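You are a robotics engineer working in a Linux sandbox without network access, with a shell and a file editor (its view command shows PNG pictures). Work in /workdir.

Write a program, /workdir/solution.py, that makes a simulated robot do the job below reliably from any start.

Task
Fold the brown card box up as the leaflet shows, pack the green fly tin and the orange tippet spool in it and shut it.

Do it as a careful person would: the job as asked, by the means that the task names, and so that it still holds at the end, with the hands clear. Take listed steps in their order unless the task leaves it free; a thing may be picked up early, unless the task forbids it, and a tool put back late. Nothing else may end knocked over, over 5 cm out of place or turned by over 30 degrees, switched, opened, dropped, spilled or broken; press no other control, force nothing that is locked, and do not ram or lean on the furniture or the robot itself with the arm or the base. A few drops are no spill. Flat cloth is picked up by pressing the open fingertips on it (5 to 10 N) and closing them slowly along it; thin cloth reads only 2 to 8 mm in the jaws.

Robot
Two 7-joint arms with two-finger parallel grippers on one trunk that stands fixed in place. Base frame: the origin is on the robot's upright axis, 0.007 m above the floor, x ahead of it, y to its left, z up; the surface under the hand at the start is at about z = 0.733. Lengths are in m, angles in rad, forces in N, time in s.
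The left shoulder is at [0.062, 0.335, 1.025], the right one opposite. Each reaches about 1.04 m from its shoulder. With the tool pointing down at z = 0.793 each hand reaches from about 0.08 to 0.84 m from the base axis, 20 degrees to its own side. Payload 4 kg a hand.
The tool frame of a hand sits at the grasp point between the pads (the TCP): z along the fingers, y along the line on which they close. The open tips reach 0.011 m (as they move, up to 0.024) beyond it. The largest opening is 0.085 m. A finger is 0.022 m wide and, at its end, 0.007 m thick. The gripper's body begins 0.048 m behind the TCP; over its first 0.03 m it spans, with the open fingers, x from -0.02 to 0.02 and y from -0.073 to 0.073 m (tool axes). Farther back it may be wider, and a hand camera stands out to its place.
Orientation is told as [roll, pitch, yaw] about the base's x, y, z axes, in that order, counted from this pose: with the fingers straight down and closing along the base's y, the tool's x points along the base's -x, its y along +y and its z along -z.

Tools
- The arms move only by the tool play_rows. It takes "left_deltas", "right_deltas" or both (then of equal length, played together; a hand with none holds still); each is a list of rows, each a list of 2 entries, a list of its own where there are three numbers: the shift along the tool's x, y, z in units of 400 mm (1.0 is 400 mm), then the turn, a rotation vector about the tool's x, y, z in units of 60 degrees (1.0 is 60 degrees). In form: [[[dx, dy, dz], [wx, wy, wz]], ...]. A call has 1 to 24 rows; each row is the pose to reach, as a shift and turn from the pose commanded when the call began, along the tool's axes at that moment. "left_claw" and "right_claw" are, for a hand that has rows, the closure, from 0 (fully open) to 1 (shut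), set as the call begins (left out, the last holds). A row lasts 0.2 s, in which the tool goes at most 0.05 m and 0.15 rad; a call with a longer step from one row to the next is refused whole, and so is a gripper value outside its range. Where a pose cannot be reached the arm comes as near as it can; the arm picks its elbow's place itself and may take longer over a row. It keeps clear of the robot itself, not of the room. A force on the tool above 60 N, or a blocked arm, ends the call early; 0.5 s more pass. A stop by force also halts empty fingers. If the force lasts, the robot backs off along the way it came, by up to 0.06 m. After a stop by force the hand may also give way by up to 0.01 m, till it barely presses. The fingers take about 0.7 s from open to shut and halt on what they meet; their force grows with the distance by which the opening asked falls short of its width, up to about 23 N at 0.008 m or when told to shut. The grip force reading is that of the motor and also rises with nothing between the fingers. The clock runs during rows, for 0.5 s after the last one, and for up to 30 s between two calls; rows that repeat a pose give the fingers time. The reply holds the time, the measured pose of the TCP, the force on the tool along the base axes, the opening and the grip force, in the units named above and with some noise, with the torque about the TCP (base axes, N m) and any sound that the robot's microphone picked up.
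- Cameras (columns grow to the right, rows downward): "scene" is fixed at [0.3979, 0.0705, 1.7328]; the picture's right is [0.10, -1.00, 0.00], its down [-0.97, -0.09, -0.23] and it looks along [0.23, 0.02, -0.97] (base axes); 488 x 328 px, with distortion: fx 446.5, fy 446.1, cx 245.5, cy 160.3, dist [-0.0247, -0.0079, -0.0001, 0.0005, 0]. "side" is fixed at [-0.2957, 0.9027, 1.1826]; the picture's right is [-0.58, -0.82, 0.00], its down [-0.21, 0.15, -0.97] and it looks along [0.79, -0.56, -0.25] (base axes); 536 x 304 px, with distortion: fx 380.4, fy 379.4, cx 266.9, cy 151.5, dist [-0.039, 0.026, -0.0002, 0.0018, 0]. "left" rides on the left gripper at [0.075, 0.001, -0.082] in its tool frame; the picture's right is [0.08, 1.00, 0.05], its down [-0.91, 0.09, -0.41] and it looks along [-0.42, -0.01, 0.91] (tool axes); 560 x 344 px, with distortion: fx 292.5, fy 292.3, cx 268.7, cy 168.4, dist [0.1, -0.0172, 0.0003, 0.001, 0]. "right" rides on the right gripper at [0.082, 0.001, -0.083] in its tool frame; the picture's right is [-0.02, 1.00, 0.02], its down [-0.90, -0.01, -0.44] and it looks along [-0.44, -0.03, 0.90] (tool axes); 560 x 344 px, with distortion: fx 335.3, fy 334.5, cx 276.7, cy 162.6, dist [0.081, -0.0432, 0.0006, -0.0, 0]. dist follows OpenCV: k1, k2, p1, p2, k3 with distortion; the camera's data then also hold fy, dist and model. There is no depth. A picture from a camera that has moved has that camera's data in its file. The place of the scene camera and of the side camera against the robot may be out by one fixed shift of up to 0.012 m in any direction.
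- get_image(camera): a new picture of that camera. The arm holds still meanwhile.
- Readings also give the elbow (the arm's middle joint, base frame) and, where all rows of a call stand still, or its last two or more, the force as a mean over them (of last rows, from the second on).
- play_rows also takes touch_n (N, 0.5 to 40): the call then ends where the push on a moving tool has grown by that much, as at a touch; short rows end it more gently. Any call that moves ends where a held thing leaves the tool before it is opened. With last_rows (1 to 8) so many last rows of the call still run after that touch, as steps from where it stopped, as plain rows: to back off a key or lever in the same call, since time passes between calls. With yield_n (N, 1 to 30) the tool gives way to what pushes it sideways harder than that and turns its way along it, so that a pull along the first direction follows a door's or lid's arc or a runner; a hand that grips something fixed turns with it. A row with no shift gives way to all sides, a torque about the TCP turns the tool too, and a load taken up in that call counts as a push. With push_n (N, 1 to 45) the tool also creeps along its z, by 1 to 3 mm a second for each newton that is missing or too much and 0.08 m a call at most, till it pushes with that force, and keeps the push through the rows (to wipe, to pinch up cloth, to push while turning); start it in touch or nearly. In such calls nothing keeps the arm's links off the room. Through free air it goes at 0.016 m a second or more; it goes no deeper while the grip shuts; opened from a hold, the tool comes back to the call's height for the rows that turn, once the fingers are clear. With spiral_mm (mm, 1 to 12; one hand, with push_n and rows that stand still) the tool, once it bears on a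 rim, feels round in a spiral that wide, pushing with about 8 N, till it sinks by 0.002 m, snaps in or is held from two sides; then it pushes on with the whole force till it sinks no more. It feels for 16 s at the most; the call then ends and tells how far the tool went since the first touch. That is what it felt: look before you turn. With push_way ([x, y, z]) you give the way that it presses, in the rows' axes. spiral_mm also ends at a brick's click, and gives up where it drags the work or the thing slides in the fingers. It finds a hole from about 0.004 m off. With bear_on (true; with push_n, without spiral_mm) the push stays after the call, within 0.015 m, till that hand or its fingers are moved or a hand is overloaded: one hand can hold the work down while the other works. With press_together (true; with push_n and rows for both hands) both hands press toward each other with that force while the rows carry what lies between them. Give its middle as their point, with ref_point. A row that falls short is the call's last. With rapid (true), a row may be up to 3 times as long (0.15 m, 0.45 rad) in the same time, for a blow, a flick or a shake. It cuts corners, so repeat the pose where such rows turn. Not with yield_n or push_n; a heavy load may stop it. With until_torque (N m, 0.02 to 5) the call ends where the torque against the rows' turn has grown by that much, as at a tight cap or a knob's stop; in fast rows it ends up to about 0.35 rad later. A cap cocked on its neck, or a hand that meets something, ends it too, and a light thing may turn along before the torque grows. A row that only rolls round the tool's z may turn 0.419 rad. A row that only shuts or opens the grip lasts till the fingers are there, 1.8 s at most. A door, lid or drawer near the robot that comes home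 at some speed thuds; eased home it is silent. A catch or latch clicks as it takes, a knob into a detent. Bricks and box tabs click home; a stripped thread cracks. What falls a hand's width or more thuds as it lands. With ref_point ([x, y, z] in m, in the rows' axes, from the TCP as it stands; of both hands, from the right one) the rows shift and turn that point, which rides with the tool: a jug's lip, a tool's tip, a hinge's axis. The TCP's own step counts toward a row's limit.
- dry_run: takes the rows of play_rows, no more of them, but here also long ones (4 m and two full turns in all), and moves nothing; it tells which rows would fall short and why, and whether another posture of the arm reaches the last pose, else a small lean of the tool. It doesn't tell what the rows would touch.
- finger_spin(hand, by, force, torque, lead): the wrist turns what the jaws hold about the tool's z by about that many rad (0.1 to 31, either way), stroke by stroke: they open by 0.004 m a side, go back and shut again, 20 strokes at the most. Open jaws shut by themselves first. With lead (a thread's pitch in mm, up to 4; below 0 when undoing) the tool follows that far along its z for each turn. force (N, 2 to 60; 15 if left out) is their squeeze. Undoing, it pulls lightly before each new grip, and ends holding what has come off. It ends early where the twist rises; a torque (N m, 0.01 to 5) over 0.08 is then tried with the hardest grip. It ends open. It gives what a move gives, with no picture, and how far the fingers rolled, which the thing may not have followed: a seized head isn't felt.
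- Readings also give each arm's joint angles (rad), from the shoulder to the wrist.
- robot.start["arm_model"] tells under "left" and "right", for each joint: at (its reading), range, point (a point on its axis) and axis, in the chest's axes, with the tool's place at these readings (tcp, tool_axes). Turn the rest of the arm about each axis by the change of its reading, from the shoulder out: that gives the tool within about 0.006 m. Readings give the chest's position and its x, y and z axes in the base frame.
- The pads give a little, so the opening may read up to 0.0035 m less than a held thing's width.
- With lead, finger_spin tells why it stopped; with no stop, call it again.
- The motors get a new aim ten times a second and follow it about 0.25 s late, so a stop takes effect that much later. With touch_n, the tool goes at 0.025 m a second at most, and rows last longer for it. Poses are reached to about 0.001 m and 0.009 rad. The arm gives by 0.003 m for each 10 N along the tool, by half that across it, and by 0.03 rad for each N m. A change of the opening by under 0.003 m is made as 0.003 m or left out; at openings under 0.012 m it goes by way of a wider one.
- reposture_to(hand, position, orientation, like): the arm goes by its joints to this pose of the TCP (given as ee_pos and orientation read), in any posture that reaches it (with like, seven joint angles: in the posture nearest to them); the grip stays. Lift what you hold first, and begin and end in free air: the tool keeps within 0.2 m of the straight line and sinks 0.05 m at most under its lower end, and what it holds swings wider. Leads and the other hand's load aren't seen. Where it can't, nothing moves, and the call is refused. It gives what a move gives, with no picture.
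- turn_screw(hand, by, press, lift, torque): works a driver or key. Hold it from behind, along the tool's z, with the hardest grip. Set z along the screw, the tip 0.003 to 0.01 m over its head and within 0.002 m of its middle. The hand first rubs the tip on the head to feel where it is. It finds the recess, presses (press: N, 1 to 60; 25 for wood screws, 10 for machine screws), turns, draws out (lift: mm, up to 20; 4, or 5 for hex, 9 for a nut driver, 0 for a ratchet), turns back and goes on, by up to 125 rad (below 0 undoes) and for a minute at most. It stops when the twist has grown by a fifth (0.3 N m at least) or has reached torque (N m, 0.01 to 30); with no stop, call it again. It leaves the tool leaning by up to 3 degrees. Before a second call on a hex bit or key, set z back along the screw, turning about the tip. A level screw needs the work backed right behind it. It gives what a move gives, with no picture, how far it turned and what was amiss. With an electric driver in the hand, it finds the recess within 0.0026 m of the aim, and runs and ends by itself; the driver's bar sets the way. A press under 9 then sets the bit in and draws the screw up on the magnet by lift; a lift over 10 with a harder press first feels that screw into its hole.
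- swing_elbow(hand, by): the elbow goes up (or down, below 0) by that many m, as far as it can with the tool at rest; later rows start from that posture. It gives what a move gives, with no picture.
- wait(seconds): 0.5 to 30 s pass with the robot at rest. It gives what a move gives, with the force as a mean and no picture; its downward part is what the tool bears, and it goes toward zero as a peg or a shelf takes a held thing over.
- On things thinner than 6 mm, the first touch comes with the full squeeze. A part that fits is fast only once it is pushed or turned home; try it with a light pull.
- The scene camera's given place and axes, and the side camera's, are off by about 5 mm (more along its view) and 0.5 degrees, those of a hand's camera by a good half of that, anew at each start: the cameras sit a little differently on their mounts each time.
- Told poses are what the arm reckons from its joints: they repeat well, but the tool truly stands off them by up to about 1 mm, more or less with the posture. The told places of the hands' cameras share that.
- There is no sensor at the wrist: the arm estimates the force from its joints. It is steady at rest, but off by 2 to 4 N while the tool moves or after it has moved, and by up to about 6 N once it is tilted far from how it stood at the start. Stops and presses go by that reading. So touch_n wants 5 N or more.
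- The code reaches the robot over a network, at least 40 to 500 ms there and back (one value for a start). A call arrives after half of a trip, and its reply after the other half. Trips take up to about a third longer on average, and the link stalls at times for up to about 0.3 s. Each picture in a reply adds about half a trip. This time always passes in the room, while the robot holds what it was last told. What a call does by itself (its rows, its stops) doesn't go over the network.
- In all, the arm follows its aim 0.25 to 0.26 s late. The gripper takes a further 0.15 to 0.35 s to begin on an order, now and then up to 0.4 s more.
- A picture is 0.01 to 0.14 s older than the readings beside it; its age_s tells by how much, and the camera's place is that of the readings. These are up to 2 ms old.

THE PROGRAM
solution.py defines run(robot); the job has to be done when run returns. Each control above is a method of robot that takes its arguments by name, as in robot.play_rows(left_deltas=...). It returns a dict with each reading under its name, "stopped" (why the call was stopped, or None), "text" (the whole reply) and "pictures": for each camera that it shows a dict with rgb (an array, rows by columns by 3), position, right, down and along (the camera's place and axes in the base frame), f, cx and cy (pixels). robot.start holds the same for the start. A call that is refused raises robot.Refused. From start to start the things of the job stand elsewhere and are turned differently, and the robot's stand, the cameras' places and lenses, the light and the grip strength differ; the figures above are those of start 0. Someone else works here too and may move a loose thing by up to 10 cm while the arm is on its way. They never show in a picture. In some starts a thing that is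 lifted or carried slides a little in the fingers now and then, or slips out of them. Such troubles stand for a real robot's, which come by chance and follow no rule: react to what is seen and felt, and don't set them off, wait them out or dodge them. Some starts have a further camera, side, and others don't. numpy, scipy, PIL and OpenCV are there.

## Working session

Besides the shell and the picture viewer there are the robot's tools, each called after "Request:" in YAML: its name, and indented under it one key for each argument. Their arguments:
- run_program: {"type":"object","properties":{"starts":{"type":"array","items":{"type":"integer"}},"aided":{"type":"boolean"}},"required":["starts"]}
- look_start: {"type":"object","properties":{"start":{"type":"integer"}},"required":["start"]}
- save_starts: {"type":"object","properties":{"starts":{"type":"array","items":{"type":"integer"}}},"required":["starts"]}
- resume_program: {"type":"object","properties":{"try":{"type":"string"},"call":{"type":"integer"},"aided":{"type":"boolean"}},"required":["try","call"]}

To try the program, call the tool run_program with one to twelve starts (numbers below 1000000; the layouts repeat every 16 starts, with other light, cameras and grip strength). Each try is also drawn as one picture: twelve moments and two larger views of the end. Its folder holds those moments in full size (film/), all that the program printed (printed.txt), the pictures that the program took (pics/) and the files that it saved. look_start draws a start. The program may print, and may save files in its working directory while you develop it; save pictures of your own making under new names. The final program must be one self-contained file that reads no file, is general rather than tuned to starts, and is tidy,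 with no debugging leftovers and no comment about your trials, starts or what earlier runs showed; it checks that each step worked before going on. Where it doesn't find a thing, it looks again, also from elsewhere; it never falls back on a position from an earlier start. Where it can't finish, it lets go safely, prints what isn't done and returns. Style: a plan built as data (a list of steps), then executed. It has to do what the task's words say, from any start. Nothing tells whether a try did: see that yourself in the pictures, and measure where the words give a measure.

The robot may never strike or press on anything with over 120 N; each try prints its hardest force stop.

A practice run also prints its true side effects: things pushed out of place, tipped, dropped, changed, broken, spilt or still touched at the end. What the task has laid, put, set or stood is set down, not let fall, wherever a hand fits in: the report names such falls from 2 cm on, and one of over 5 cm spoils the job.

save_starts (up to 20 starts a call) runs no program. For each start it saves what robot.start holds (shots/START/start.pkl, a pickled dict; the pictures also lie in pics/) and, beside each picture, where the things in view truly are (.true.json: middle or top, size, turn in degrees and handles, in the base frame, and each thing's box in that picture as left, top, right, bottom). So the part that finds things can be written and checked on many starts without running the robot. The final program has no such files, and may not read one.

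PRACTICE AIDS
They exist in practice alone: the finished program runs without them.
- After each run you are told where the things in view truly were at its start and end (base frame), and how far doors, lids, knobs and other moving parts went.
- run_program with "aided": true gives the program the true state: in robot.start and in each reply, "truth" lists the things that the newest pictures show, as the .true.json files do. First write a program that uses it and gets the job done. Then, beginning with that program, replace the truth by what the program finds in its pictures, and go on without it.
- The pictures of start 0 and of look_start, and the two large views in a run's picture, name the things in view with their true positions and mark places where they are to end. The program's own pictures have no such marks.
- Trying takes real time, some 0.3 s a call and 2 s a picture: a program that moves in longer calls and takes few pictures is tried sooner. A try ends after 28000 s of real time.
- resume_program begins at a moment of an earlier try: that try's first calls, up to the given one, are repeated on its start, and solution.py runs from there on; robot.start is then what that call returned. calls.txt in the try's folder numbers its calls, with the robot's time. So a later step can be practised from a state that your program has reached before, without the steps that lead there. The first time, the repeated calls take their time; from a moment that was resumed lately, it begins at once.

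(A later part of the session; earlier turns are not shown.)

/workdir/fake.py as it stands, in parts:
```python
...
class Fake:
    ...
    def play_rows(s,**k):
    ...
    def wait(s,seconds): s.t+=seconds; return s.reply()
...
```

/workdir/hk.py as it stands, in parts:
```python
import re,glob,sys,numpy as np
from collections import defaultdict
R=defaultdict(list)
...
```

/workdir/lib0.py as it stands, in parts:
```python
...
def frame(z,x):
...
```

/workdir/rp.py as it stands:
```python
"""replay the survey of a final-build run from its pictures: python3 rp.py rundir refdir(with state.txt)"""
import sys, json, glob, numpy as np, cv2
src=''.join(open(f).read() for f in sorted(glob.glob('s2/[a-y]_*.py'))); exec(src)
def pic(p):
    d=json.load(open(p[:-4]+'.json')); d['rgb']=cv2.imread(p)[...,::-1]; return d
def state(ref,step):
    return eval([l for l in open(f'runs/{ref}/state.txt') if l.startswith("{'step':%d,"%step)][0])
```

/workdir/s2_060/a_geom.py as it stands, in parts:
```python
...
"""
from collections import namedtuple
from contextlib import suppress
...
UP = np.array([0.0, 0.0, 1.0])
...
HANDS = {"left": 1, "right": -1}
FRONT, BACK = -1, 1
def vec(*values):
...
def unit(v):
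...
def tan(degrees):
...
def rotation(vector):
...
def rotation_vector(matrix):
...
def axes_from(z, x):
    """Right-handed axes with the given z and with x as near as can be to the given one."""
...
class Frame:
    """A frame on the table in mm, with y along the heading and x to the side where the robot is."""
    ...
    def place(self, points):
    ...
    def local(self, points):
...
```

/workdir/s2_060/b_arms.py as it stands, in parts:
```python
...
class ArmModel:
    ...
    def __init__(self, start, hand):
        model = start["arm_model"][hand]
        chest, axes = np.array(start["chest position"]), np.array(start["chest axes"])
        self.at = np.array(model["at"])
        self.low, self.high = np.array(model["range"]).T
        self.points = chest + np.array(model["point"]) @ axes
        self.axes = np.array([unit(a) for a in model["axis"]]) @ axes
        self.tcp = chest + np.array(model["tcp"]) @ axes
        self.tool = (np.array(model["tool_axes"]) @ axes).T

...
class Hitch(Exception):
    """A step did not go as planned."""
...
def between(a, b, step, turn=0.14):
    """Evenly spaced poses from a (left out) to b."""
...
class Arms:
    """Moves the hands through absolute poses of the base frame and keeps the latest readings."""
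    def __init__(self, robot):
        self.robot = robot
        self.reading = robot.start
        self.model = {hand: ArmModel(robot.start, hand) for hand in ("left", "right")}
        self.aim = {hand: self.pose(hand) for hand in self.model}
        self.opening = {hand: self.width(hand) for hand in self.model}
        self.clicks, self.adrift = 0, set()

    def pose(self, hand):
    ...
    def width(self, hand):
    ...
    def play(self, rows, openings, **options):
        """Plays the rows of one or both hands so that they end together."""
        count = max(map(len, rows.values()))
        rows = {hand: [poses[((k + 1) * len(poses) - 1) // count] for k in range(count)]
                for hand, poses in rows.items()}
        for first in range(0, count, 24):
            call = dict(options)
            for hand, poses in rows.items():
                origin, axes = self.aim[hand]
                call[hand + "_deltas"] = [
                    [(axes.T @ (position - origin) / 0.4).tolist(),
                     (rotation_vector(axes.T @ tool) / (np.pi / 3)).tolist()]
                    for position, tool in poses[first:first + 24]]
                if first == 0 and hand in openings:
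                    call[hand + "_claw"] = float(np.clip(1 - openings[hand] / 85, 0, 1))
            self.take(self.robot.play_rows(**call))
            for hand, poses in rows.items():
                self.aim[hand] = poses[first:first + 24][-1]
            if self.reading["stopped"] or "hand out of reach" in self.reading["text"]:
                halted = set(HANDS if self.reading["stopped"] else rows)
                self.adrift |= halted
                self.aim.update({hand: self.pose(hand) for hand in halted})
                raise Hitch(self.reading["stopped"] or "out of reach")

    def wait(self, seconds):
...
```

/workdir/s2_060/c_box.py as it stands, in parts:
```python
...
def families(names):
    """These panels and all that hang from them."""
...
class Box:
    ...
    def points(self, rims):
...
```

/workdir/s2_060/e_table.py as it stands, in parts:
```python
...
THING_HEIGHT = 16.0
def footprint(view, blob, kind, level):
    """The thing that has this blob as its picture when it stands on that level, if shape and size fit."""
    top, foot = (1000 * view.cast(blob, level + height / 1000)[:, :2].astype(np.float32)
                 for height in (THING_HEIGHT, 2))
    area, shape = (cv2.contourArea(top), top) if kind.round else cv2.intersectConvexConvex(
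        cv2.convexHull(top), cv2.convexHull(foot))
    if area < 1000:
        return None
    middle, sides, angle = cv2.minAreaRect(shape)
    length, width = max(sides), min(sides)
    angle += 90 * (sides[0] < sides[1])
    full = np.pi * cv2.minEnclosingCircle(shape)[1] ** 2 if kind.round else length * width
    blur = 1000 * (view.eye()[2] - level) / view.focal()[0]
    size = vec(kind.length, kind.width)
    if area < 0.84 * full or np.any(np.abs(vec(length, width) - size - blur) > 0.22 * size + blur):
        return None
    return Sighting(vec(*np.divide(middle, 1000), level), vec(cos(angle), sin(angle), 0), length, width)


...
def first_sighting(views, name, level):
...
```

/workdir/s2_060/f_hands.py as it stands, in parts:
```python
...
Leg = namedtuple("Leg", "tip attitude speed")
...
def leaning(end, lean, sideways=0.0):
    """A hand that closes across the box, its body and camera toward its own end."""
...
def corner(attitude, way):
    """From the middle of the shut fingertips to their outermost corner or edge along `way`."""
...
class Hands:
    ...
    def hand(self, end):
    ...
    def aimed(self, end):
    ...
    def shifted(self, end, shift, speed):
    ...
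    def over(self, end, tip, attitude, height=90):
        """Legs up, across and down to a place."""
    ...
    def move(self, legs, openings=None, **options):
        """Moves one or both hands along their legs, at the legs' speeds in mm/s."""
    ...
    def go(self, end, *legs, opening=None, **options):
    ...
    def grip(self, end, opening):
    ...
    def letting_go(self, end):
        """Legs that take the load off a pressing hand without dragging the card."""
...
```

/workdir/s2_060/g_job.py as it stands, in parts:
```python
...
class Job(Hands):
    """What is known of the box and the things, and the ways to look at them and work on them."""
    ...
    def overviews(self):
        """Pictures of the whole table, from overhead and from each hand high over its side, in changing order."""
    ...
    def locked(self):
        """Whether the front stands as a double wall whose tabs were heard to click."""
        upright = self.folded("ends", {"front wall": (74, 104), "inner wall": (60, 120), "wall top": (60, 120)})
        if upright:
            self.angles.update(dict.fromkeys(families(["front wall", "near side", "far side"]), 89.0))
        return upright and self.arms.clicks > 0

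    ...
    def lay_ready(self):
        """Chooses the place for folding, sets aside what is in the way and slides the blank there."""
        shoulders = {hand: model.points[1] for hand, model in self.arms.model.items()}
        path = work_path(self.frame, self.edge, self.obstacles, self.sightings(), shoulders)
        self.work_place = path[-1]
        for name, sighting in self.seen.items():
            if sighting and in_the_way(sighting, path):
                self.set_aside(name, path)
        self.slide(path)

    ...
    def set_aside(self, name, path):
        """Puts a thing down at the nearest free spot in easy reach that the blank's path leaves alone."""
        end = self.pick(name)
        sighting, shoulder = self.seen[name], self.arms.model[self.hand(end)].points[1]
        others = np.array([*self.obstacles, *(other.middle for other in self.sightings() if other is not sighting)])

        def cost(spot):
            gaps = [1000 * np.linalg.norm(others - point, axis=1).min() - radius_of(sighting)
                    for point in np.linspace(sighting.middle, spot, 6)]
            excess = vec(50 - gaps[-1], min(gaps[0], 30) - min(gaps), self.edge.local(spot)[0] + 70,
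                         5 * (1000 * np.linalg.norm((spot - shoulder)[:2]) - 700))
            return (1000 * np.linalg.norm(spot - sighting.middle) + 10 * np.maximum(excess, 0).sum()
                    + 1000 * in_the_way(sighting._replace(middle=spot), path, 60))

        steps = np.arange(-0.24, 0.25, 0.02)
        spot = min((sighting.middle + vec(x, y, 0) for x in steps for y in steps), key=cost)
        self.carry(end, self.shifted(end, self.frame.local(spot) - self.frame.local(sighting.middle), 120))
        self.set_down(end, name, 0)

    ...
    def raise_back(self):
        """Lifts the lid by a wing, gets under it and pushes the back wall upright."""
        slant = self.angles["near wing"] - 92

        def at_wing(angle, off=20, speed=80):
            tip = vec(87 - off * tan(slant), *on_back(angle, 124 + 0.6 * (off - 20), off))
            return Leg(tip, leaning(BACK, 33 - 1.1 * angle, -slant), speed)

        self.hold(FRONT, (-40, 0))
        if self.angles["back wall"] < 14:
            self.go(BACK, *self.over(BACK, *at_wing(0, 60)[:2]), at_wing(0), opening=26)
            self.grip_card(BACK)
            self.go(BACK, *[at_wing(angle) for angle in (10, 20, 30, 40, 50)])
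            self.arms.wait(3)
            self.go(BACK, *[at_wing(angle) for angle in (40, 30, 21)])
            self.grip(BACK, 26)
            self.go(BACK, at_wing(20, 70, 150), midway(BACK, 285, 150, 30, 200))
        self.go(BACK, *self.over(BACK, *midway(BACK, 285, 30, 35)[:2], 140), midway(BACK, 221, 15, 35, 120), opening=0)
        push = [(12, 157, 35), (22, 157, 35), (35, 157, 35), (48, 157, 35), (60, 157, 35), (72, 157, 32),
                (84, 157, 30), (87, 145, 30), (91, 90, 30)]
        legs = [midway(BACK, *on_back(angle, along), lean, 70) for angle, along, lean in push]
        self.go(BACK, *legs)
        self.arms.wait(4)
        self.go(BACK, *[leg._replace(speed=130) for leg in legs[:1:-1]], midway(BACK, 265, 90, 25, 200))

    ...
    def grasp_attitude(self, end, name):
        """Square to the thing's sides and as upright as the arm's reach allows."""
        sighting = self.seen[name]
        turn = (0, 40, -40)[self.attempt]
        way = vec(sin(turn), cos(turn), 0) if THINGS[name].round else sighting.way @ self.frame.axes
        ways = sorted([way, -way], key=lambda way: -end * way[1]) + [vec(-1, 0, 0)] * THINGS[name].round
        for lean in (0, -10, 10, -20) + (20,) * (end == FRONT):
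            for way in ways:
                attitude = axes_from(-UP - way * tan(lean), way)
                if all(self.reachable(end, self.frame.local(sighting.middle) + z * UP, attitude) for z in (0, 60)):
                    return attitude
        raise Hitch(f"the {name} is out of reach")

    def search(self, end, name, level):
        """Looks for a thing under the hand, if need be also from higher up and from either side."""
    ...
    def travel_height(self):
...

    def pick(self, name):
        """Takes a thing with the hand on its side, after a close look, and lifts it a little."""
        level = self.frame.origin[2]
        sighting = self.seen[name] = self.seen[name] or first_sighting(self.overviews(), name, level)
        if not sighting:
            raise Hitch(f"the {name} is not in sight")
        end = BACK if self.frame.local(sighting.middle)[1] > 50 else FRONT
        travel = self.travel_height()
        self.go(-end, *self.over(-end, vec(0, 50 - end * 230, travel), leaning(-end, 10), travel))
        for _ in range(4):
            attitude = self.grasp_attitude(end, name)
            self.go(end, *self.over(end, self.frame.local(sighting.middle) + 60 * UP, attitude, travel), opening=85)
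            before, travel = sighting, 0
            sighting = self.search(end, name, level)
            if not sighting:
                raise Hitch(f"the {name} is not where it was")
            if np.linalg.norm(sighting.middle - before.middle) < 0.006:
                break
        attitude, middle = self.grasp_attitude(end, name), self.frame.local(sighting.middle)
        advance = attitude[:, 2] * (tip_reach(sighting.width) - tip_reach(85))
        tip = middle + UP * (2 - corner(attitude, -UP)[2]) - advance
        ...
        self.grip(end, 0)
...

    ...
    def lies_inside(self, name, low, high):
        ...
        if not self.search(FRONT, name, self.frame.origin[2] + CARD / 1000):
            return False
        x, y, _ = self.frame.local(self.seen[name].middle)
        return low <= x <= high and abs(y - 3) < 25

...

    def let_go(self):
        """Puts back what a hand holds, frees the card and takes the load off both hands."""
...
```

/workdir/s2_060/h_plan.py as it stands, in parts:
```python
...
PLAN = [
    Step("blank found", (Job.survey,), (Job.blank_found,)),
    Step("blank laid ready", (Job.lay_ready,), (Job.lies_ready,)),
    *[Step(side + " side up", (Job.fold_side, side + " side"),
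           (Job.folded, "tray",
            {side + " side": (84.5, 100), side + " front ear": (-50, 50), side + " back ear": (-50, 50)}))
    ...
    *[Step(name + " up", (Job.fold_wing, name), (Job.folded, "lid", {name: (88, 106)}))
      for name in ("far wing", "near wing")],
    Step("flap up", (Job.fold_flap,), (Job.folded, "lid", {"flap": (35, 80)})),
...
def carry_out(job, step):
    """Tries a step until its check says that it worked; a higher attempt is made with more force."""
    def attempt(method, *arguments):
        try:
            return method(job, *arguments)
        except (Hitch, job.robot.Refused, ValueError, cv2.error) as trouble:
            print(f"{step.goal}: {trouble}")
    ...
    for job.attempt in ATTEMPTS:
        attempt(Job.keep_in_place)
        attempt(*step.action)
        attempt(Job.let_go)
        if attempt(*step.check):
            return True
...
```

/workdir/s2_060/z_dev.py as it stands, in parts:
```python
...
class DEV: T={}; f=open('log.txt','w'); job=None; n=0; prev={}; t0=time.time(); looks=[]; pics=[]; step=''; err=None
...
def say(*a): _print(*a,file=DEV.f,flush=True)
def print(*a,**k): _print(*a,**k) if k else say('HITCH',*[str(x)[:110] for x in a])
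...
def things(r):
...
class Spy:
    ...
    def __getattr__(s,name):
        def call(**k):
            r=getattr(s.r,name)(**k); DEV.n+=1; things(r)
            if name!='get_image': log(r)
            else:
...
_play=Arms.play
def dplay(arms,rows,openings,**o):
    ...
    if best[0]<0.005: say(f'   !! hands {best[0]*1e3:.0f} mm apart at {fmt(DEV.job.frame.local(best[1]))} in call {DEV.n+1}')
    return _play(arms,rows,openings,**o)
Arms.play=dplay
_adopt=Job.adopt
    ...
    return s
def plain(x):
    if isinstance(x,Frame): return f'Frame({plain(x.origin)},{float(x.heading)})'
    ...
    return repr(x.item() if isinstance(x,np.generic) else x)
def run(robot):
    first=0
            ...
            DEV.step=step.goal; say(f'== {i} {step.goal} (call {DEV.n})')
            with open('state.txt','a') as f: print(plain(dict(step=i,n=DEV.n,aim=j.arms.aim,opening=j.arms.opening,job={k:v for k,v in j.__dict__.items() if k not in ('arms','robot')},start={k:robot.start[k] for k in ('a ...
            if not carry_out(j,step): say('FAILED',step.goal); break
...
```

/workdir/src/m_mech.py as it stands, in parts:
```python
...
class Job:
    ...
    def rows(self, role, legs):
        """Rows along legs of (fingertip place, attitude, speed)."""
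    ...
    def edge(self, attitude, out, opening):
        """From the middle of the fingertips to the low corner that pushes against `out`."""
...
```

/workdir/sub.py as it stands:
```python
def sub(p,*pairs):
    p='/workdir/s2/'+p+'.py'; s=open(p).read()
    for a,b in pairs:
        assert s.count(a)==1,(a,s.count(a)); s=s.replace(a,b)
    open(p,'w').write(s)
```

```bash
cd /workdir && python3 - <<'E'
from sub import sub
s=open('s2/g_job.py').read()
old_let=s[s.index('    def let_go(self):'):]
new_let='''    # Ending a step

    def put_back(self):
        """Sets what a hand still holds down where it was taken."""
        end, name, middle, attitude = self.held
        self.held = self.seen[name] = None
        self.arms.wait(1)
        if self.width(end) > 10:
            with suppress(Hitch):
                self.go(end, *self.over(end, middle + 25 * UP, attitude, self.travel_height()))
            with suppress(Hitch):
                self.go(end, self.shifted(end, -self.tip(end)[2] * UP, 25), touch_n=8)

    def break_off(self):
        """Frees the hands after a hitch: parted fingers open and draw back while shut ones keep the card down."""
        if self.held:
            self.put_back()
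        for end in (FRONT, BACK):
            attitude, opening = self.aimed(end)[1], min(self.width(end) + 22, 85)
            away = Leg(self.tip(end) - 70 * attitude[:, 2], attitude, 60)
            for _ in range(3):
                if self.width(end) > 1.2 and self.tip(end)[2] < min(away.tip[2] - 5, 130):
                    with suppress(Hitch):
                        self.grip(end, opening)
                        self.go(end, away)

    def let_go(self):
        self.move({end: self.letting_go(end) for end in (FRONT, BACK)})
'''
old_pick=s[s.index('    def pick(self, name):'):s.index('        advance = attitude[:, 2]')]
new_pick='''    def draw_near(self, end, name):
        """Slides a thing that lies too far out for a grip toward the shoulder, under the shut fingertips."""
        middle = self.frame.local(self.seen[name].middle)
        home = (self.frame.local(self.arms.model[self.hand(end)].shoulder) - middle) * [1, 1, 0]
        pull = 40 * unit(home)
        if np.linalg.norm(home) < 680 or self.edge.local(self.frame.place(middle + pull))[0] > -45:
            raise Hitch(f"the {name} is out of reach")
        attitude = axes_from(-UP - unit(home) * tan(30), vec(0, end, 0))
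        tip = middle + THING_HEIGHT * UP - corner(attitude, -UP)
        self.go(end, *self.over(end, tip + 10 * UP, attitude), opening=0)
        self.go(end, Leg(tip - 4 * UP, attitude, 20), Leg(tip + pull - 4 * UP, attitude, 40))
        self.go(end, *self.letting_go(end))
        self.go(end, self.shifted(end, 40 * UP, 100))
        self.seen[name] = self.seen[name]._replace(middle=self.frame.place(middle + pull))

    def get_over(self, end, name):
        """Follows a thing with the open hand till it is seen right below; gives its place and the hand's attitude."""
        before, travel = vec(np.inf, 0, 0), self.travel_height()
        for _ in range(8):
            middle, attitude = self.frame.local(self.seen[name].middle), self.grasp_attitude(end, name)
            if attitude is None:
                self.draw_near(end, name, travel)
            elif np.linalg.norm(middle - before) < 6:
                return middle, attitude
            else:
                self.go(end, *self.over(end, middle + 60 * UP, attitude, travel), opening=85)
                if not self.search(end, name, self.frame.origin[2]):
                    break
            before, travel = middle, 0
        raise Hitch(f"the {name} is not where it was")

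    def pick(self, name):
        """Takes a thing with the hand on its side, after a close look, and lifts it a little."""
        self.seen[name] = self.seen[name] or first_sighting(self.overviews(), name, self.frame.origin[2])
        if not self.seen[name]:
            raise Hitch(f"the {name} is not in sight")
        end = BACK if self.frame.local(self.seen[name].middle)[1] > 50 else FRONT
        travel = self.travel_height()
        self.go(-end, *self.over(-end, vec(0, 50 - end * 230, travel), leaning(-end, 10), travel))
        middle, attitude = self.get_over(end, name)
        sighting = self.seen[name]
'''
new_pick=new_pick.replace('def draw_near(self, end, name):','def draw_near(self, end, name, travel):').replace('self.over(end, tip + 10 * UP, attitude), opening=0','self.over(end, tip + 10 * UP, attitude, max(travel, 60)), opening=0')
sub('g_job',(old_let,new_let),(old_pick,new_pick),
('''        """Square to the thing's sides and as upright as the arm's reach allows."""''','''        """Square to the thing's sides and as upright as the arm's reach allows; None if it is out of reach."""'''),
('''                    return attitude
        raise Hitch(f"the {name} is out of reach")''','''                    return attitude
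        return None'''),
('{hand: model.points[1] for hand','{hand: model.shoulder for hand'),('self.arms.model[self.hand(end)].points[1]','self.arms.model[self.hand(end)].shoulder'))
sub('b_arms',('''        self.axes = np.array([unit(a) for a in model["axis"]]) @ axes
''','''        self.axes = np.array([unit(a) for a in model["axis"]]) @ axes
        self.shoulder = self.points[1]
'''))
sub('h_plan',('''    def attempt(method, *arguments):
        try:
            return method(job, *arguments)
''','''    def succeeds(method, *arguments):
        try:
            return method(job, *arguments) in (None, True)
'''),('''            return None

''','''            return False

'''),('''        attempt(Job.keep_in_place)
        attempt(*step.action)
        attempt(Job.let_go)
        if attempt(*step.check):''','''        succeeds(Job.keep_in_place)
        if not succeeds(*step.action):
            succeeds(Job.break_off)
        succeeds(Job.let_go)
        if succeeds(*step.check):'''))
# dev-only fault injection
sub('z_dev',('''    return _play(arms,rows,openings,**o)
''','''    j=DEV.job; names=[f.name for f in traceback.extract_stack()]
    ODDS={'fold_side':.12,'fold_ear':.2,'raise_front':.06,'raise_back':.2,'shut':.05,'pack':.1}
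    odds=max([ODDS.get(n,0) for n in names])
    if INJECT and DEV.step not in DEV.hit and 'hold' not in names and not ('fold_side' in names and 'crease' not in names) and any(j.width(e)>1.2 and j.tip(e)[2]<(75 if 'fold_ear' in names else 110) for e in (FRONT,BACK)) and DEV.rng.random()<odds:
        DEV.hit.add(DEV.step); share=DEV.rng.random()
        _play(arms,{h:p[:max(1,int(len(p)*share))] for h,p in rows.items()},openings,**o)
        _play(arms,{h:[arms.pose(h)] for h in HANDS},{}); arms.adrift|=set(HANDS)
        raise Hitch(f'TEST STOP {share:.1f} '+' '.join(names[-5:-1]))
    return _play(arms,rows,openings,**o)
'''),("    first=0\n","    first=0; DEV.hit=set(); DEV.rng=np.random.default_rng([INJECT,int(abs(robot.start['left_ee_pos'][0])*1e4)])\n"))
E
sed -i 's/LAST=${LAST:-99}"/LAST=${LAST:-99}; INJECT=${INJECT:-0}"/' B; ./B; python3 fake.py 0 15 | tail -2; cat S; cat V
```

```text
-- 0 t=612 calls=315
-- 15 1:lJ4=0.22 11:rJ4=0.23 t=602 calls=307
#!/bin/bash
# summary of run number $1
for d in /workdir/runs/$1_*; do echo "-- $(basename $d): $(awk '/^==/{s=$2} /HITCH|FAIL|CRASH|!!|real|DONE|Error/{printf "[%s] %s; ", s, substr($0,1,100)}' $d/log.txt | tr -s ' ')"; echo "   looks/step: $(awk '/^==/{s=$2} /^   seen/{c[s]++} END{for(k in c) if(c[k]>1) printf "%s:%s ",k,c[k]}' $d/log.txt)"; done
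#!/bin/bash
# V rundir step [sed range]
sed -n "/^== $2 /,/^== $(($2+1)) /p" /workdir/runs/$1/log.txt | grep -v -E 'stand_back' | cut -c1-${W:-150} | sed -n "${3:-1,200}p"
```

```bash
cd /workdir && LAST=2 ./B
```

```text
(no output)
```

Request:
run_program:
  starts: [720015]
  aided: true

```text
start 720015: the program ran to its end; ended at 81 s after 42 calls; force stops 0; side effects: none; picture: runs/062_start720015/film.png
truly, at the start (base frame, m): brown card box middle [0.599, -0.155, 0.746], turned 128.0 degrees; green fly tin middle [0.783, 0.121, 0.752], turned -67.0 degrees; brown card box inside top [0.598, -0.156, 0.747], turned 128.0 degrees; orange tippet spool middle [0.7, -0.493, 0.753], turned -88.0 degrees; brown card box left lid wing middle [0.524, -0.352, 0.746], turned to 0.0 degrees (shut 90.0, open 0.0); brown card box lid middle [0.46, -0.266, 0.746], turned to -0.0 degrees (shut 90.0, open 0.0); brown card box left back ear middle [0.603, -0.305, 0.746], turned to 0.0 degrees (shut 90.0, open 0.0); brown card box lid flap middle [0.396, -0.317, 0.746], turned to 0.0 degrees (shut 90.0, open 0.0); brown card box back wall middle [0.528, -0.212, 0.746], turned to -0.0 degrees (shut 90.0, open 0.0); brown card box left side middle [0.674, -0.249, 0.746], turned to -0.0 degrees (shut 90.0, open 0.0); brown card box right lid wing middle [0.391, -0.184, 0.746], turned to 0.0 degrees (shut 90.0, open 0.0); brown card box right back ear middle [0.455, -0.118, 0.746], turned to 0.0 degrees (shut 90.0, open 0.0); brown card box left front ear middle [0.744, -0.193, 0.746], turned to -0.0 degrees (shut 90.0, open 0.0); brown card box right side middle [0.525, -0.062, 0.746], turned to 0.0 degrees (shut 90.0, open 0.0); brown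 card box front wall middle [0.671, -0.098, 0.746], turned to -0.0 degrees (shut 90.0, open 0.0); brown card box wall top middle [0.696, -0.079, 0.746], turned to -0.0 degrees (shut 90.0, open 0.0)
truly, at the end (base frame, m): brown card box middle [0.598, 0.03, 0.746], turned 176.0 degrees; green fly tin middle [0.745, 0.281, 0.752], turned -68.0 degrees; brown card box inside top [0.598, 0.028, 0.747], turned 176.0 degrees; orange tippet spool middle [0.7, -0.493, 0.753], turned -88.0 degrees; brown card box front wall middle [0.605, 0.121, 0.746], turned to -0.0 degrees (shut 90.0, open 0.0); brown card box lid middle [0.586, -0.148, 0.746], turned to 0.0 degrees (shut 90.0, open 0.0); brown card box wall top middle [0.607, 0.152, 0.746], turned to -0.0 degrees (shut 90.0, open 0.0); brown card box inner wall middle [0.609, 0.182, 0.746], turned to 0.0 degrees (shut 90.0, open 0.0); brown card box lid flap middle [0.58, -0.23, 0.746], turned to 0.0 degrees (shut 90.0, open 0.0); brown card box back wall middle [0.592, -0.062, 0.746], turned to -0.0 degrees (shut 90.0, open 0.0); brown card box right lid wing middle [0.479, -0.144, 0.746], turned to 0.1 degrees (shut 90.0, open 0.0); brown card box left lid wing middle [0.692, -0.159, 0.746], turned to 0.1 degrees (shut 90.0, open 0.0); brown card box right front ear middle [0.486, 0.128, 0.746], turned to 0.0 degrees (shut 90.0, open 0.0); brown card box left front ear middle [0.723, 0.111, 0.746], turned to 0.0 degrees (shut 90.0, open 0.0); brown card box right side middle [0.479, 0.038, 0.746], turned to 0.0 degrees (shut 90.0, open 0.0); brown card box right back ear middle [0.473, -0.052, 0.746], turned to 0.0 degrees (shut 90.0, open 0.0)
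truly, parts that move: brown card box left lid wing turns from 90 (shut) to 0 (open) degrees: 0 at the start, 0 to 0.1 on the way, 0.1 at the end; brown card box lid turns from 90 (shut) to 0 (open) degrees: -0 at the start, -0 to -0 on the way, 0 at the end; brown card box left back ear turns from 90 (shut) to 0 (open) degrees: 0 at the start, 0 to 0 on the way, 0 at the end; brown card box lid flap turns from 90 (shut) to 0 (open) degrees: 0 at the start, 0 to 0 on the way, 0 at the end; brown card box back wall turns from 90 (shut) to 0 (open) degrees: -0 at the start, -0 to -0 on the way, -0 at the end; brown card box left side turns from 90 (shut) to 0 (open) degrees: -0 at the start, -0 to -0 on the way, 0 at the end; brown card box right lid wing turns from 90 (shut) to 0 (open) degrees: 0 at the start, 0 to 0.1 on the way, 0.1 at the end; brown card box right back ear turns from 90 (shut) to 0 (open) degrees: 0 at the start, 0 to 0 on the way, 0 at the end
```

```bash
cd /workdir && python3 - <<'E'
from sub import sub
sub('z_dev',("j.arms.aim=RESUME['aim']; j.arms.opening=RESUME['opening']\n","j.arms.aim=RESUME['aim'] or j.arms.aim; j.arms.opening=RESUME['opening']\n    if RESUME and RESUME.get('mid'):\n        j.arms.adrift=set(HANDS); j.arms.clicks=2*(first>9); j.break_off(); j.let_go(); c=PLAN[first].check; say('CHECK',c[0](j,*c[1:]))\n"))
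E
cat > mk.py <<'E'
exec(open('rp.py').read())
z=open('s2/z_dev.py').read(); exec(z[z.index('def plain'):z.index('def run(')])
import os
def make(out,step,n,frame,angles,opening,seen=None):
    s=state('062_start720015',1); j=s['job']; h=j['frame'].origin[2]
    j.update(frame=Frame(vec(*frame[:2],h),frame[2]),work_place=Frame(vec(0.598,0.03,h),266),placed=True); j['angles'].update(angles)
    j['seen']['tin']=j['seen']['tin']._replace(middle=vec(0.745,0.281,h))
    s.update(step=step,n=n,aim=None,opening=opening,mid=True)
    os.makedirs('runs/'+out,exist_ok=True); open(f'runs/{out}/state.txt','w').write(plain(s)+'\n')
a,b=(np.array(pic('runs/061_start720015/pics/'+n)['position']) for n in ('155_left.png','156_right.png'))
f=(*((a+b)/2)[:2],np.degrees(np.arctan2(*(b-a)[1::-1]))%360); print(f)
make('m1',5,122,f,{'near side':88,'far side':88,'far front ear':88,'near front ear':-12,'near back ear':-12,'far back ear':-12},{'left':23,'right':0})
make('m2',14,350,(0.588,0.001,266),{**dict.fromkeys(families(["front wall","near side","far side"]),89.0),'far wing':97,'near wing':92,'flap':57,'back wall':44},{'left':0,'right':0})
E
python3 mk.py; LAST=7 ./B m1 5
```

```text
(np.float64(0.58155), np.float64(0.013799999999999993), np.float64(264.6076567027221))grep: runs/m1/log.txt: No such file or directory
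```

Request:
resume_program:
  try: "061_start720015"
  call: 122
  aided: true

```text
start 720015: the program ran to its end; ended at 302 s after 36 calls; force stops 0; side effects: none; picture: runs/063_start720015/film.png
truly, at the start (base frame, m): brown card box middle [0.599, -0.155, 0.746], turned 128.0 degrees; green fly tin middle [0.783, 0.121, 0.752], turned -67.0 degrees; brown card box inside top [0.598, -0.156, 0.747], turned 128.0 degrees; orange tippet spool middle [0.7, -0.493, 0.753], turned -88.0 degrees; brown card box left lid wing middle [0.524, -0.352, 0.746], turned to 0.0 degrees (shut 90.0, open 0.0); brown card box lid middle [0.46, -0.266, 0.746], turned to -0.0 degrees (shut 90.0, open 0.0); brown card box left back ear middle [0.603, -0.305, 0.746], turned to 0.0 degrees (shut 90.0, open 0.0); brown card box lid flap middle [0.396, -0.317, 0.746], turned to 0.0 degrees (shut 90.0, open 0.0); brown card box back wall middle [0.528, -0.212, 0.746], turned to -0.0 degrees (shut 90.0, open 0.0); brown card box left side middle [0.674, -0.249, 0.746], turned to -0.0 degrees (shut 90.0, open 0.0); brown card box right lid wing middle [0.391, -0.184, 0.746], turned to 0.0 degrees (shut 90.0, open 0.0); brown card box right back ear middle [0.455, -0.118, 0.746], turned to 0.0 degrees (shut 90.0, open 0.0); brown card box left front ear middle [0.744, -0.193, 0.746], turned to -0.0 degrees (shut 90.0, open 0.0); brown card box right side middle [0.525, -0.062, 0.746], turned to 0.0 degrees (shut 90.0, open 0.0); brown card box front wall middle [0.671, -0.098, 0.746], turned to -0.0 degrees (shut 90.0, open 0.0); brown card box wall top middle [0.696, -0.079, 0.746], turned to -0.0 degrees (shut 90.0, open 0.0)
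truly, at the end (base frame, m): brown card box middle [0.586, 0.014, 0.746], turned 174.0 degrees; green fly tin middle [0.743, 0.281, 0.752], turned -67.0 degrees; brown card box inside top [0.586, 0.012, 0.747], turned 174.0 degrees; orange tippet spool middle [0.7, -0.493, 0.753], turned -88.0 degrees; brown card box right front ear middle [0.528, 0.082, 0.776], turned to 89.3 degrees (shut 90.0, open 0.0); brown card box left back ear middle [0.644, -0.054, 0.775], turned to 88.7 degrees (shut 90.0, open 0.0); brown card box left front ear middle [0.657, 0.068, 0.775], turned to 89.9 degrees (shut 90.0, open 0.0); brown card box back wall middle [0.577, -0.077, 0.746], turned to 0.0 degrees (shut 90.0, open 0.0); brown card box front wall middle [0.596, 0.105, 0.746], turned to 0.0 degrees (shut 90.0, open 0.0); brown card box wall top middle [0.6, 0.136, 0.746], turned to -0.0 degrees (shut 90.0, open 0.0); brown card box inner wall middle [0.603, 0.166, 0.746], turned to 0.0 degrees (shut 90.0, open 0.0); brown card box right back ear middle [0.477, -0.064, 0.772], turned to -11.7 degrees (shut 90.0, open 0.0); brown card box lid middle [0.567, -0.163, 0.746], turned to -0.0 degrees (shut 90.0, open 0.0); brown card box right side middle [0.492, 0.024, 0.773], turned to 83.6 degrees (shut 90.0, open 0.0); brown card box left side middle [0.68, 0.004, 0.773], turned to 85.7 degrees (shut 90.0, open 0.0); brown card box right lid wing middle [0.461, -0.155, 0.746], turned to 0.1 degrees (shut 90.0, open 0.0)
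truly, parts that move: brown card box left lid wing turns from 90 (shut) to 0 (open) degrees: 0 at the start, 0 to 0.1 on the way, 0.1 at the end; brown card box lid turns from 90 (shut) to 0 (open) degrees: -0 at the start, -0 to -0 on the way, -0 at the end; brown card box left back ear turns from 90 (shut) to 0 (open) degrees: 0 at the start, -28.8 to 149.7 on the way, 88.7 at the end; brown card box lid flap turns from 90 (shut) to 0 (open) degrees: 0 at the start, 0 to 0 on the way, 0 at the end; brown card box back wall turns from 90 (shut) to 0 (open) degrees: -0 at the start, -0 to -0 on the way, 0 at the end; brown card box left side turns from 90 (shut) to 0 (open) degrees: -0 at the start, -0 to 147.2 on the way, 85.7 at the end; brown card box right lid wing turns from 90 (shut) to 0 (open) degrees: 0 at the start, 0 to 0.1 on the way, 0.1 at the end; brown card box right back ear turns from 90 (shut) to 0 (open) degrees: 0 at the start, -26.8 to 0 on the way, -11.7 at the end
```

```bash
cd /workdir && cut -c1-190 $(ls -d runs/063*)/log.txt
```

```text
#123 236s break_off: F[83.9 -35.8 25.4]f[-2 2 2]w45 B[52.4 20.5 5.8]f[2 2 2] box[-3.7 -0.1 -0.6 -0.5] FS=86 FFE=90 FBE=-13 NS=83 NFE=141 NBE=-12 tin[-136 -281 7]t0 spool[-166 493 8]t0 
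#124 238s break_off: F[83.7 -49.2 91.7]f[-3 2 0]w45 NS=74 NFE=83 
#125 239s let_go: F[82.9 -48.9 101.9]f[-2 1 -2]w45 B[51.8 20.1 15.0]f[1 -1 -1] 
#126 241s stand_back: F[-0.5 -99.9 119.2]f[-2 3 -1] B[-0.9 99.9 119.3]f[1 0 0] 
#127 242s stand_back: F[-0.2 -100.1 120.4]f[-1 1 0] 
#128 244s stand_back: 
   seen-true [1.1 0.6 0.6 0.4] FBE=-16/-13 NS=79/74
CHECK True
== 5 near front ear in (call 130)
#131 246s fold_ear: F[59.9 -129.8 100.2]f[-3 2 0]w52 box[-1.1 -0.6 -0.6 -0.4] 
#132 249s hold: B[54.7 19.7 5.5]f[4 2 17] 
#133 250s bear: B[54.7 19.6 5.4]f[3 5 27] 
#134 252s fold_ear: F[154.2 -114.4 23.3]f[-1 2 -1]w52 
#135 254s fold_ear: F[111.2 -113.6 23.2]f[-1 1 1]w52 
#136 255s fold_ear: F[90.7 -98.0 22.9]f[-2 2 0]w52 
#137 257s fold_ear: F[82.0 -36.2 23.3]f[-2 1 -0]w52 NFE=133 
#138 258s fold_ear: F[85.1 -36.8 23.3]f[1 -0 1]w24 NS=84 NFE=152 
#139 265s fold_ear: 
#140 268s fold_ear: F[88.4 -85.1 84.4]f[-2 2 0]w38 B[54.1 18.4 5.3]f[1 4 26] NFE=89 
#141 271s let_go: F[87.7 -84.9 93.8]f[-2 1 -0]w38 B[54.6 18.4 15.1]f[1 -1 -0] 
#142 272s stand_back: F[-0.0 -99.6 119.7]f[-1 2 1] B[0.8 100.7 120.2]f[1 -0 -0] 
   seen-true [0.9 1.0 0.6 0.6] NBE=-15/-12
== 6 far back ear in (call 144)
#145 275s fold_ear: B[-60.5 130.2 100.3]f[1 1 -2]w52 
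#146 278s hold: F[-53.4 -19.4 5.1]f[1 -1 14] 
#147 279s bear: F[-53.4 -19.4 4.9]f[2 -2 25] B[-59.4 130.3 100.4]f[-1 0 -1]w52 
#148 281s fold_ear: B[-158.5 113.2 23.0]f[0 1 -1]w52 
#149 282s fold_ear: B[-111.1 113.7 23.8]f[-0 1 -1]w52 FS=90 FBE=24 
#150 284s fold_ear: B[-90.3 98.1 23.4]f[-0 2 -0]w52 FBE=54 
#151 286s fold_ear: B[-82.4 37.0 22.9]f[0 -0 1]w52 FS=86 FBE=133 
#152 289s fold_ear: B[-82.9 36.9 22.5]f[1 1 -0]w23 FS=89 FBE=150 
#153 295s fold_ear: 
#154 298s fold_ear: B[-88.6 85.3 84.9]f[0 -0 -0]w38 FS=86 FBE=89 
#155 299s let_go: F[-53.8 -18.9 14.6]f[-2 2 0] B[-88.7 85.4 94.6]f[0 0 -0]w38 
#156 302s stand_back: F[-0.1 -100.0 120.2]f[-1 2 -1] B[0.1 99.9 118.9]f[0 0 0] 
   seen-true [0.8 1.3 0.6 0.4]
DONE
real 402
```

```bash
cd /workdir && python3 - <<'E'
from sub import sub
sub('a_geom',('from collections import namedtuple','import re\nfrom collections import namedtuple'))
sub('b_arms',('''        self.clicks, self.adrift = 0, set()
''','''        self.ordered, self.clicks, self.adrift = dict(self.opening), 0, set()
'''),('''        for first in range(0, count, 24):
            call = dict(options)''','''        self.ordered.update(openings)
        for first in range(0, count, 24):
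            call = dict(options)'''),
('''                halted = set(HANDS if self.reading["stopped"] else rows)
                self.adrift |= halted
                self.aim.update({hand: self.pose(hand) for hand in halted})
                raise Hitch(self.reading["stopped"] or "out of reach")
''','''                self.after_stop({hand: poses[first:] for hand, poses in rows.items()}, openings, options)
                break

    def after_stop(self, rows, openings, options):
        """Goes on where card has merely sprung off fingers that were not gripping it; any other stop is a hitch."""
        stop, intended = self.reading["stopped"], dict(self.aim)
        halted = set(HANDS if stop else rows)
        self.adrift |= halted
        self.aim.update({hand: self.pose(hand) for hand in halted})
        sprung = re.search(r"row (\\d+) \\((left|right) hand\\): the held thing left", stop or "")
        if not sprung or not self.ordered[sprung[2]]:
            raise Hitch(stop or "out of reach")
        rest = {hand: rows.get(hand, [])[int(sprung[1]):] or [intended[hand]] for hand in HANDS}
        self.play({hand: between(self.aim[hand], poses[0], 0.01) for hand, poses in rest.items()}, openings, **options)
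        self.play(rest, {}, **options)
'''))
z=open('s2/z_dev.py').read()
a=z.index("    j=DEV.job; names="); b=z.index("    return _play(arms,rows,openings,**o)")
sub('z_dev',(z[a:b],''),('''            r=getattr(s.r,name)(**k); DEV.n+=1; things(r)
''','''            j=DEV.job; names=[f.name for f in traceback.extract_stack()]; hit=None
            if INJECT and name=='play_rows' and DEV.step not in DEV.hit:
                odds=max([{'fold_side':.06,'fold_ear':.25,'raise_front':.04,'raise_back':.3,'shut':.08,'pack':.15}.get(n,0) for n in names])
                for e in (FRONT,BACK):
                    h=j.hand(e)
                    if h+'_deltas' in k and j.width(e)>1.2 and j.tip(e)[2]<(75 if 'fold_ear' in names else 110) and DEV.rng.random()<(odds if j.arms.ordered[h] else .3): hit=h
            if hit:
                DEV.hit.add(DEV.step); row=int(DEV.rng.integers(len(k[hit+'_deltas'])))+1; aim=dict(j.arms.aim)
                for h in HANDS:
                    if h+'_deltas' in k:
                        k[h+'_deltas']=k[h+'_deltas'][:row]; d,w=k[h+'_deltas'][-1]; p,R=aim[h]; aim[h]=(p+R@np.array(d)*.4,R@rotation(np.array(w)*np.pi/3))
                keep=j.arms.reading; j.arms.reading=s.r.play_rows(**k); DEV.n+=1
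                k={h+'_deltas':[[(R.T@(j.arms.pose(h)[0]-p)/.4).tolist(),(rotation_vector(R.T@j.arms.pose(h)[1])/(np.pi/3)).tolist()]] for h,(p,R) in aim.items()}; j.arms.reading=keep
                say('   !! TEST STOP',*[n for n in names[-7:-1] if n not in ('play','dplay','move','go','succeeds','carry_out')],'grip'*(not j.arms.ordered[hit]))
            r=getattr(s.r,name)(**k); DEV.n+=1; things(r)
            if hit: r=dict(r,stopped=f'stopped in row {row} ({hit} hand): the held thing left (test)')
'''))
E
./B; python3 fake.py 0 | tail -1; ./B m2 14 2>/dev/null
```

```text
-- 0 t=612 calls=315
```

Request:
resume_program:
  try: "061_start720015"
  call: 350
  aided: true

```text
start 720015: the program ran to its end; ended at 825 s after 96 calls; force stops 0; side effects: none; picture: runs/064_start720015/film.png
truly, at the start (base frame, m): brown card box middle [0.599, -0.155, 0.746], turned 128.0 degrees; green fly tin middle [0.783, 0.121, 0.752], turned -67.0 degrees; brown card box inside top [0.598, -0.156, 0.747], turned 128.0 degrees; orange tippet spool middle [0.7, -0.493, 0.753], turned -88.0 degrees; brown card box left lid wing middle [0.524, -0.352, 0.746], turned to 0.0 degrees (shut 90.0, open 0.0); brown card box lid middle [0.46, -0.266, 0.746], turned to -0.0 degrees (shut 90.0, open 0.0); brown card box left back ear middle [0.603, -0.305, 0.746], turned to 0.0 degrees (shut 90.0, open 0.0); brown card box lid flap middle [0.396, -0.317, 0.746], turned to 0.0 degrees (shut 90.0, open 0.0); brown card box back wall middle [0.528, -0.212, 0.746], turned to -0.0 degrees (shut 90.0, open 0.0); brown card box left side middle [0.674, -0.249, 0.746], turned to -0.0 degrees (shut 90.0, open 0.0); brown card box right lid wing middle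 [0.391, -0.184, 0.746], turned to 0.0 degrees (shut 90.0, open 0.0); brown card box right back ear middle [0.455, -0.118, 0.746], turned to 0.0 degrees (shut 90.0, open 0.0); brown card box left front ear middle [0.744, -0.193, 0.746], turned to -0.0 degrees (shut 90.0, open 0.0); brown card box right side middle [0.525, -0.062, 0.746], turned to 0.0 degrees (shut 90.0, open 0.0); brown card box front wall middle [0.671, -0.098, 0.746], turned to -0.0 degrees (shut 90.0, open 0.0); brown card box wall top middle [0.696, -0.079, 0.746], turned to -0.0 degrees (shut 90.0, open 0.0)
truly, at the end (base frame, m): brown card box middle [0.589, 0.004, 0.746], turned 176.0 degrees; orange tippet spool middle [0.562, 0.002, 0.756], turned -88.0 degrees; brown card box wall top middle [0.593, 0.065, 0.801], turned to 89.6 degrees (shut 90.0, open 0.0); brown card box front wall middle [0.593, 0.069, 0.773], turned to 89.5 degrees (shut 90.0, open 0.0); brown card box lid flap middle [0.592, 0.057, 0.779], turned to 88.0 degrees (shut 90.0, open 0.0); brown card box back wall middle [0.584, -0.061, 0.773], turned to 87.7 degrees (shut 90.0, open 0.0); brown card box inner wall middle [0.593, 0.061, 0.774], turned to 89.6 degrees (shut 90.0, open 0.0); brown card box right front ear middle [0.531, 0.069, 0.773], turned to 89.6 degrees (shut 90.0, open 0.0); brown card box left back ear middle [0.647, -0.061, 0.773], turned to 89.5 degrees (shut 90.0, open 0.0); brown card box right back ear middle [0.522, -0.052, 0.773], turned to 89.5 degrees (shut 90.0, open 0.0); brown card box lid middle [0.588, -0.003, 0.801], turned to 91.7 degrees (shut 90.0, open 0.0); brown card box left lid wing middle [0.673, -0.006, 0.781], turned to 95.9 degrees (shut 90.0, open 0.0); brown card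 box right lid wing middle [0.502, 0.006, 0.781], turned to 91.4 degrees (shut 90.0, open 0.0); brown card box left side middle [0.68, -0.002, 0.773], turned to 89.7 degrees (shut 90.0, open 0.0); brown card box right side middle [0.497, 0.011, 0.773], turned to 89.7 degrees (shut 90.0, open 0.0); box leaflet middle [0.897, -0.233, 0.877], turned -97.0 degrees
truly, parts that move: brown card box left lid wing turns from 90 (shut) to 0 (open) degrees: 0 at the start, 0 to 162.8 on the way, 95.9 at the end; brown card box lid turns from 90 (shut) to 0 (open) degrees: -0 at the start, -0.3 to 91.7 on the way, 91.7 at the end; brown card box left back ear turns from 90 (shut) to 0 (open) degrees: 0 at the start, -13.1 to 149.4 on the way, 89.5 at the end; brown card box lid flap turns from 90 (shut) to 0 (open) degrees: 0 at the start, -0.1 to 112.3 on the way, 88 at the end; brown card box back wall turns from 90 (shut) to 0 (open) degrees: -0 at the start, -1.3 to 90.5 on the way, 87.7 at the end; brown card box left side turns from 90 (shut) to 0 (open) degrees: -0 at the start, -0 to 89.8 on the way, 89.7 at the end; brown card box right lid wing turns from 90 (shut) to 0 (open) degrees: 0 at the start, 0 to 162.2 on the way, 91.4 at the end; brown card box right back ear turns from 90 (shut) to 0 (open) degrees: 0 at the start, -11.7 to 152.3 on the way, 89.5 at the end
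```

```bash
cd /workdir && grep -v stand_back $(ls -d runs/064*)/log.txt | cut -c1-170 | head -60
```

```text
#351 656s let_go: F[1.9 -101.5 130.4]f[-1 1 -1] B[1.0 127.6 214.9]f[1 -1 0] FW=90 WT=90 IW=90 flap=57 FS=90 FWi=97 FFE=90 NS=90 NW=91 NFE=90 NBE=90 tin[-222 -327 7]t0 spo
   seen-true [0.0 -0.1 0.6 0.1] BW=45/0
#357 662s lies_inside: F[0.2 11.3 109.5]f[-1 1 0]w85 BW=44 
   found tin left None [-224 -326 78 49]
#359 663s search: F[49.6 10.3 179.8]f[-2 1 0]w85 
   found tin left None [-224 -326 78 49]
#361 666s search: F[-20.4 -4.7 200.8]f[-1 0 -0]w85 
   found tin left None [-224 -326 78 49]
CHECK False
== 14 tin packed (call 362)
#363 670s clear_view: F[168.6 -467.3 288.8]f[-1 1 1]w85 
#364 674s clear_view: B[106.4 486.6 276.0]f[0 0 0] 
   found tin scene [-218 -325 81 48] [-224 -326 78 49]
#366 676s pick: B[0.2 279.1 199.6]f[2 -2 -1] 
#367 680s draw_near: F[-225.2 -335.5 29.8]f[-2 -0 0] 
#368 683s draw_near: F[-185.5 -333.9 16.0]f[-4 1 -0] tin[-207 -324 7]t0 
#369 684s draw_near: F[-185.5 -333.9 26.0]f[-2 0 -2] 
#370 685s draw_near: F[-185.3 -333.9 66.4]f[-1 1 -0] 
#371 690s get_over: F[-178.9 -322.8 59.4]f[-2 3 -1]w85 
   found tin left [-207 -322 74 46] [-207 -324 78 49]
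#373 696s draw_near: F[-215.2 -333.2 32.7]f[-2 1 2] B[0.1 279.8 200.2]f[2 0 0] 
#374 698s draw_near: F[-173.5 -332.6 16.1]f[-3 1 1] tin[-182 -323 7]t0 
#375 699s draw_near: F[-173.1 -332.7 25.2]f[-1 -0 -0] 
#376 701s draw_near: F[-173.8 -332.5 65.6]f[-2 0 -1] 
#377 703s get_over: F[-167.3 -320.9 59.4]f[-0 1 -1]w85 
   found tin left [-179 -324 72 46] [-182 -323 78 49]
#379 709s get_over: F[-180.1 -323.9 59.9]f[-2 2 0]w85 
   found tin left [-183 -321 74 47] [-182 -323 78 49]
#381 710s pick: F[-182.7 -323.1 34.4]f[-0 2 1]w85 
#382 713s pick: F[-182.6 -323.1 14.4]f[-1 1 0]w85 
#383 715s pick: F[-183.3 -321.0 1.8]f[-1 0 0]w49 
#384 716s pick: F[-183.0 -321.2 14.5]f[-0 2 -1]w49 tin[-183 -323 17]t0 
#385 722s pack: F[-39.7 -22.2 85.9]f[-2 0 -0]w49 tin[-40 -22 88]t0 
#386 723s pack: F[-26.2 4.9 84.7]f[-1 1 0]w49 tin[-27 5 87]t0 
#387 726s set_down: F[-26.4 4.7 7.7]f[0 0 4]w49 tin[-28 5 10]t0 
#388 727s set_down: F[-26.0 5.0 7.4]f[-1 1 1]w58 
#389 729s set_down: F[-25.9 4.3 92.3]f[-1 1 -1]w58 
#390 730s let_go: F[-26.4 3.3 101.9]f[-0 1 -1]w58 B[0.2 280.0 210.0]f[2 -1 -1] 
   seen-true [-0.1 -0.2 0.6 0.1]
#394 735s lies_inside: F[-0.8 8.5 109.9]f[-1 2 0]w85 
   found tin left [-24 6 73 47] [-28 5 78 49]
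== 15 tin moved up (call 395)
#396 738s nudge_tin: F[-0.0 9.7 96.8]f[-2 1 -0] 
#397 740s nudge_tin: F[23.5 5.7 6.5]f[-1 1 -0] 
#398 742s nudge_tin: F[-1.1 5.5 7.3]f[-2 1 -1] tin[-47 5 10]t0 
#399 743s let_go: F[-0.9 5.3 17.3]f[-1 0 0] B[0.0 130.1 215.8]f[1 -0 -2] 
   seen-true [-0.3 0.1 0.6 -0.1]
#403 748s lies_inside: F[-0.2 8.7 110.5]f[-1 2 -1]w85 
   found tin left [-44 5 73 46] [-46 5 78 49]
== 16 spool packed (call 404)
#405 752s pick: F[-0.6 -179.8 200.3]f[-1 0 -1]w85 
#406 755s get_over: B[-144.7 482.9 60.2]f[1 0 2]w85 
   found spool right [-143 486 55 51] [-144 485 50 50]
#408 756s pick: B[-142.5 486.1 31.2]f[1 -1 1]w85 
#409 758s pick: B[-142.9 486.0 11.5]f[1 -0 0]w85 
#410 760s pick: B[-143.1 486.1 -1.4]f[1 -0 0]w50 
#411 761s pick: B[-142.8 485.6 11.7]f[-0 -1 0]w50 spool[-143 484 18]t0 
#412 767s pack: B[-99.5 33.3 107.0]f[2 -0 -1]w50 spool[-98 33 113]t12 
#413 768s pack: B[26.8 6.0 84.6]f[1 -0 1]w50 spool[27 5 91]t0 
#414 771s set_down: B[26.8 5.0 4.6]f[2 -0 1]w50 spool[27 5 11]t0 
```

```bash
cd /workdir && python3 - <<'E'
from sub import sub
sub('g_job',('Leg(tip - 4 * UP, attitude, 20), Leg(tip + pull - 4 * UP, attitude, 40)','Leg(tip - 8 * UP, attitude, 20), Leg(tip + pull - 8 * UP, attitude, 40)'))
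E
INJECT=1 ./B
```

```text
(no output)
```

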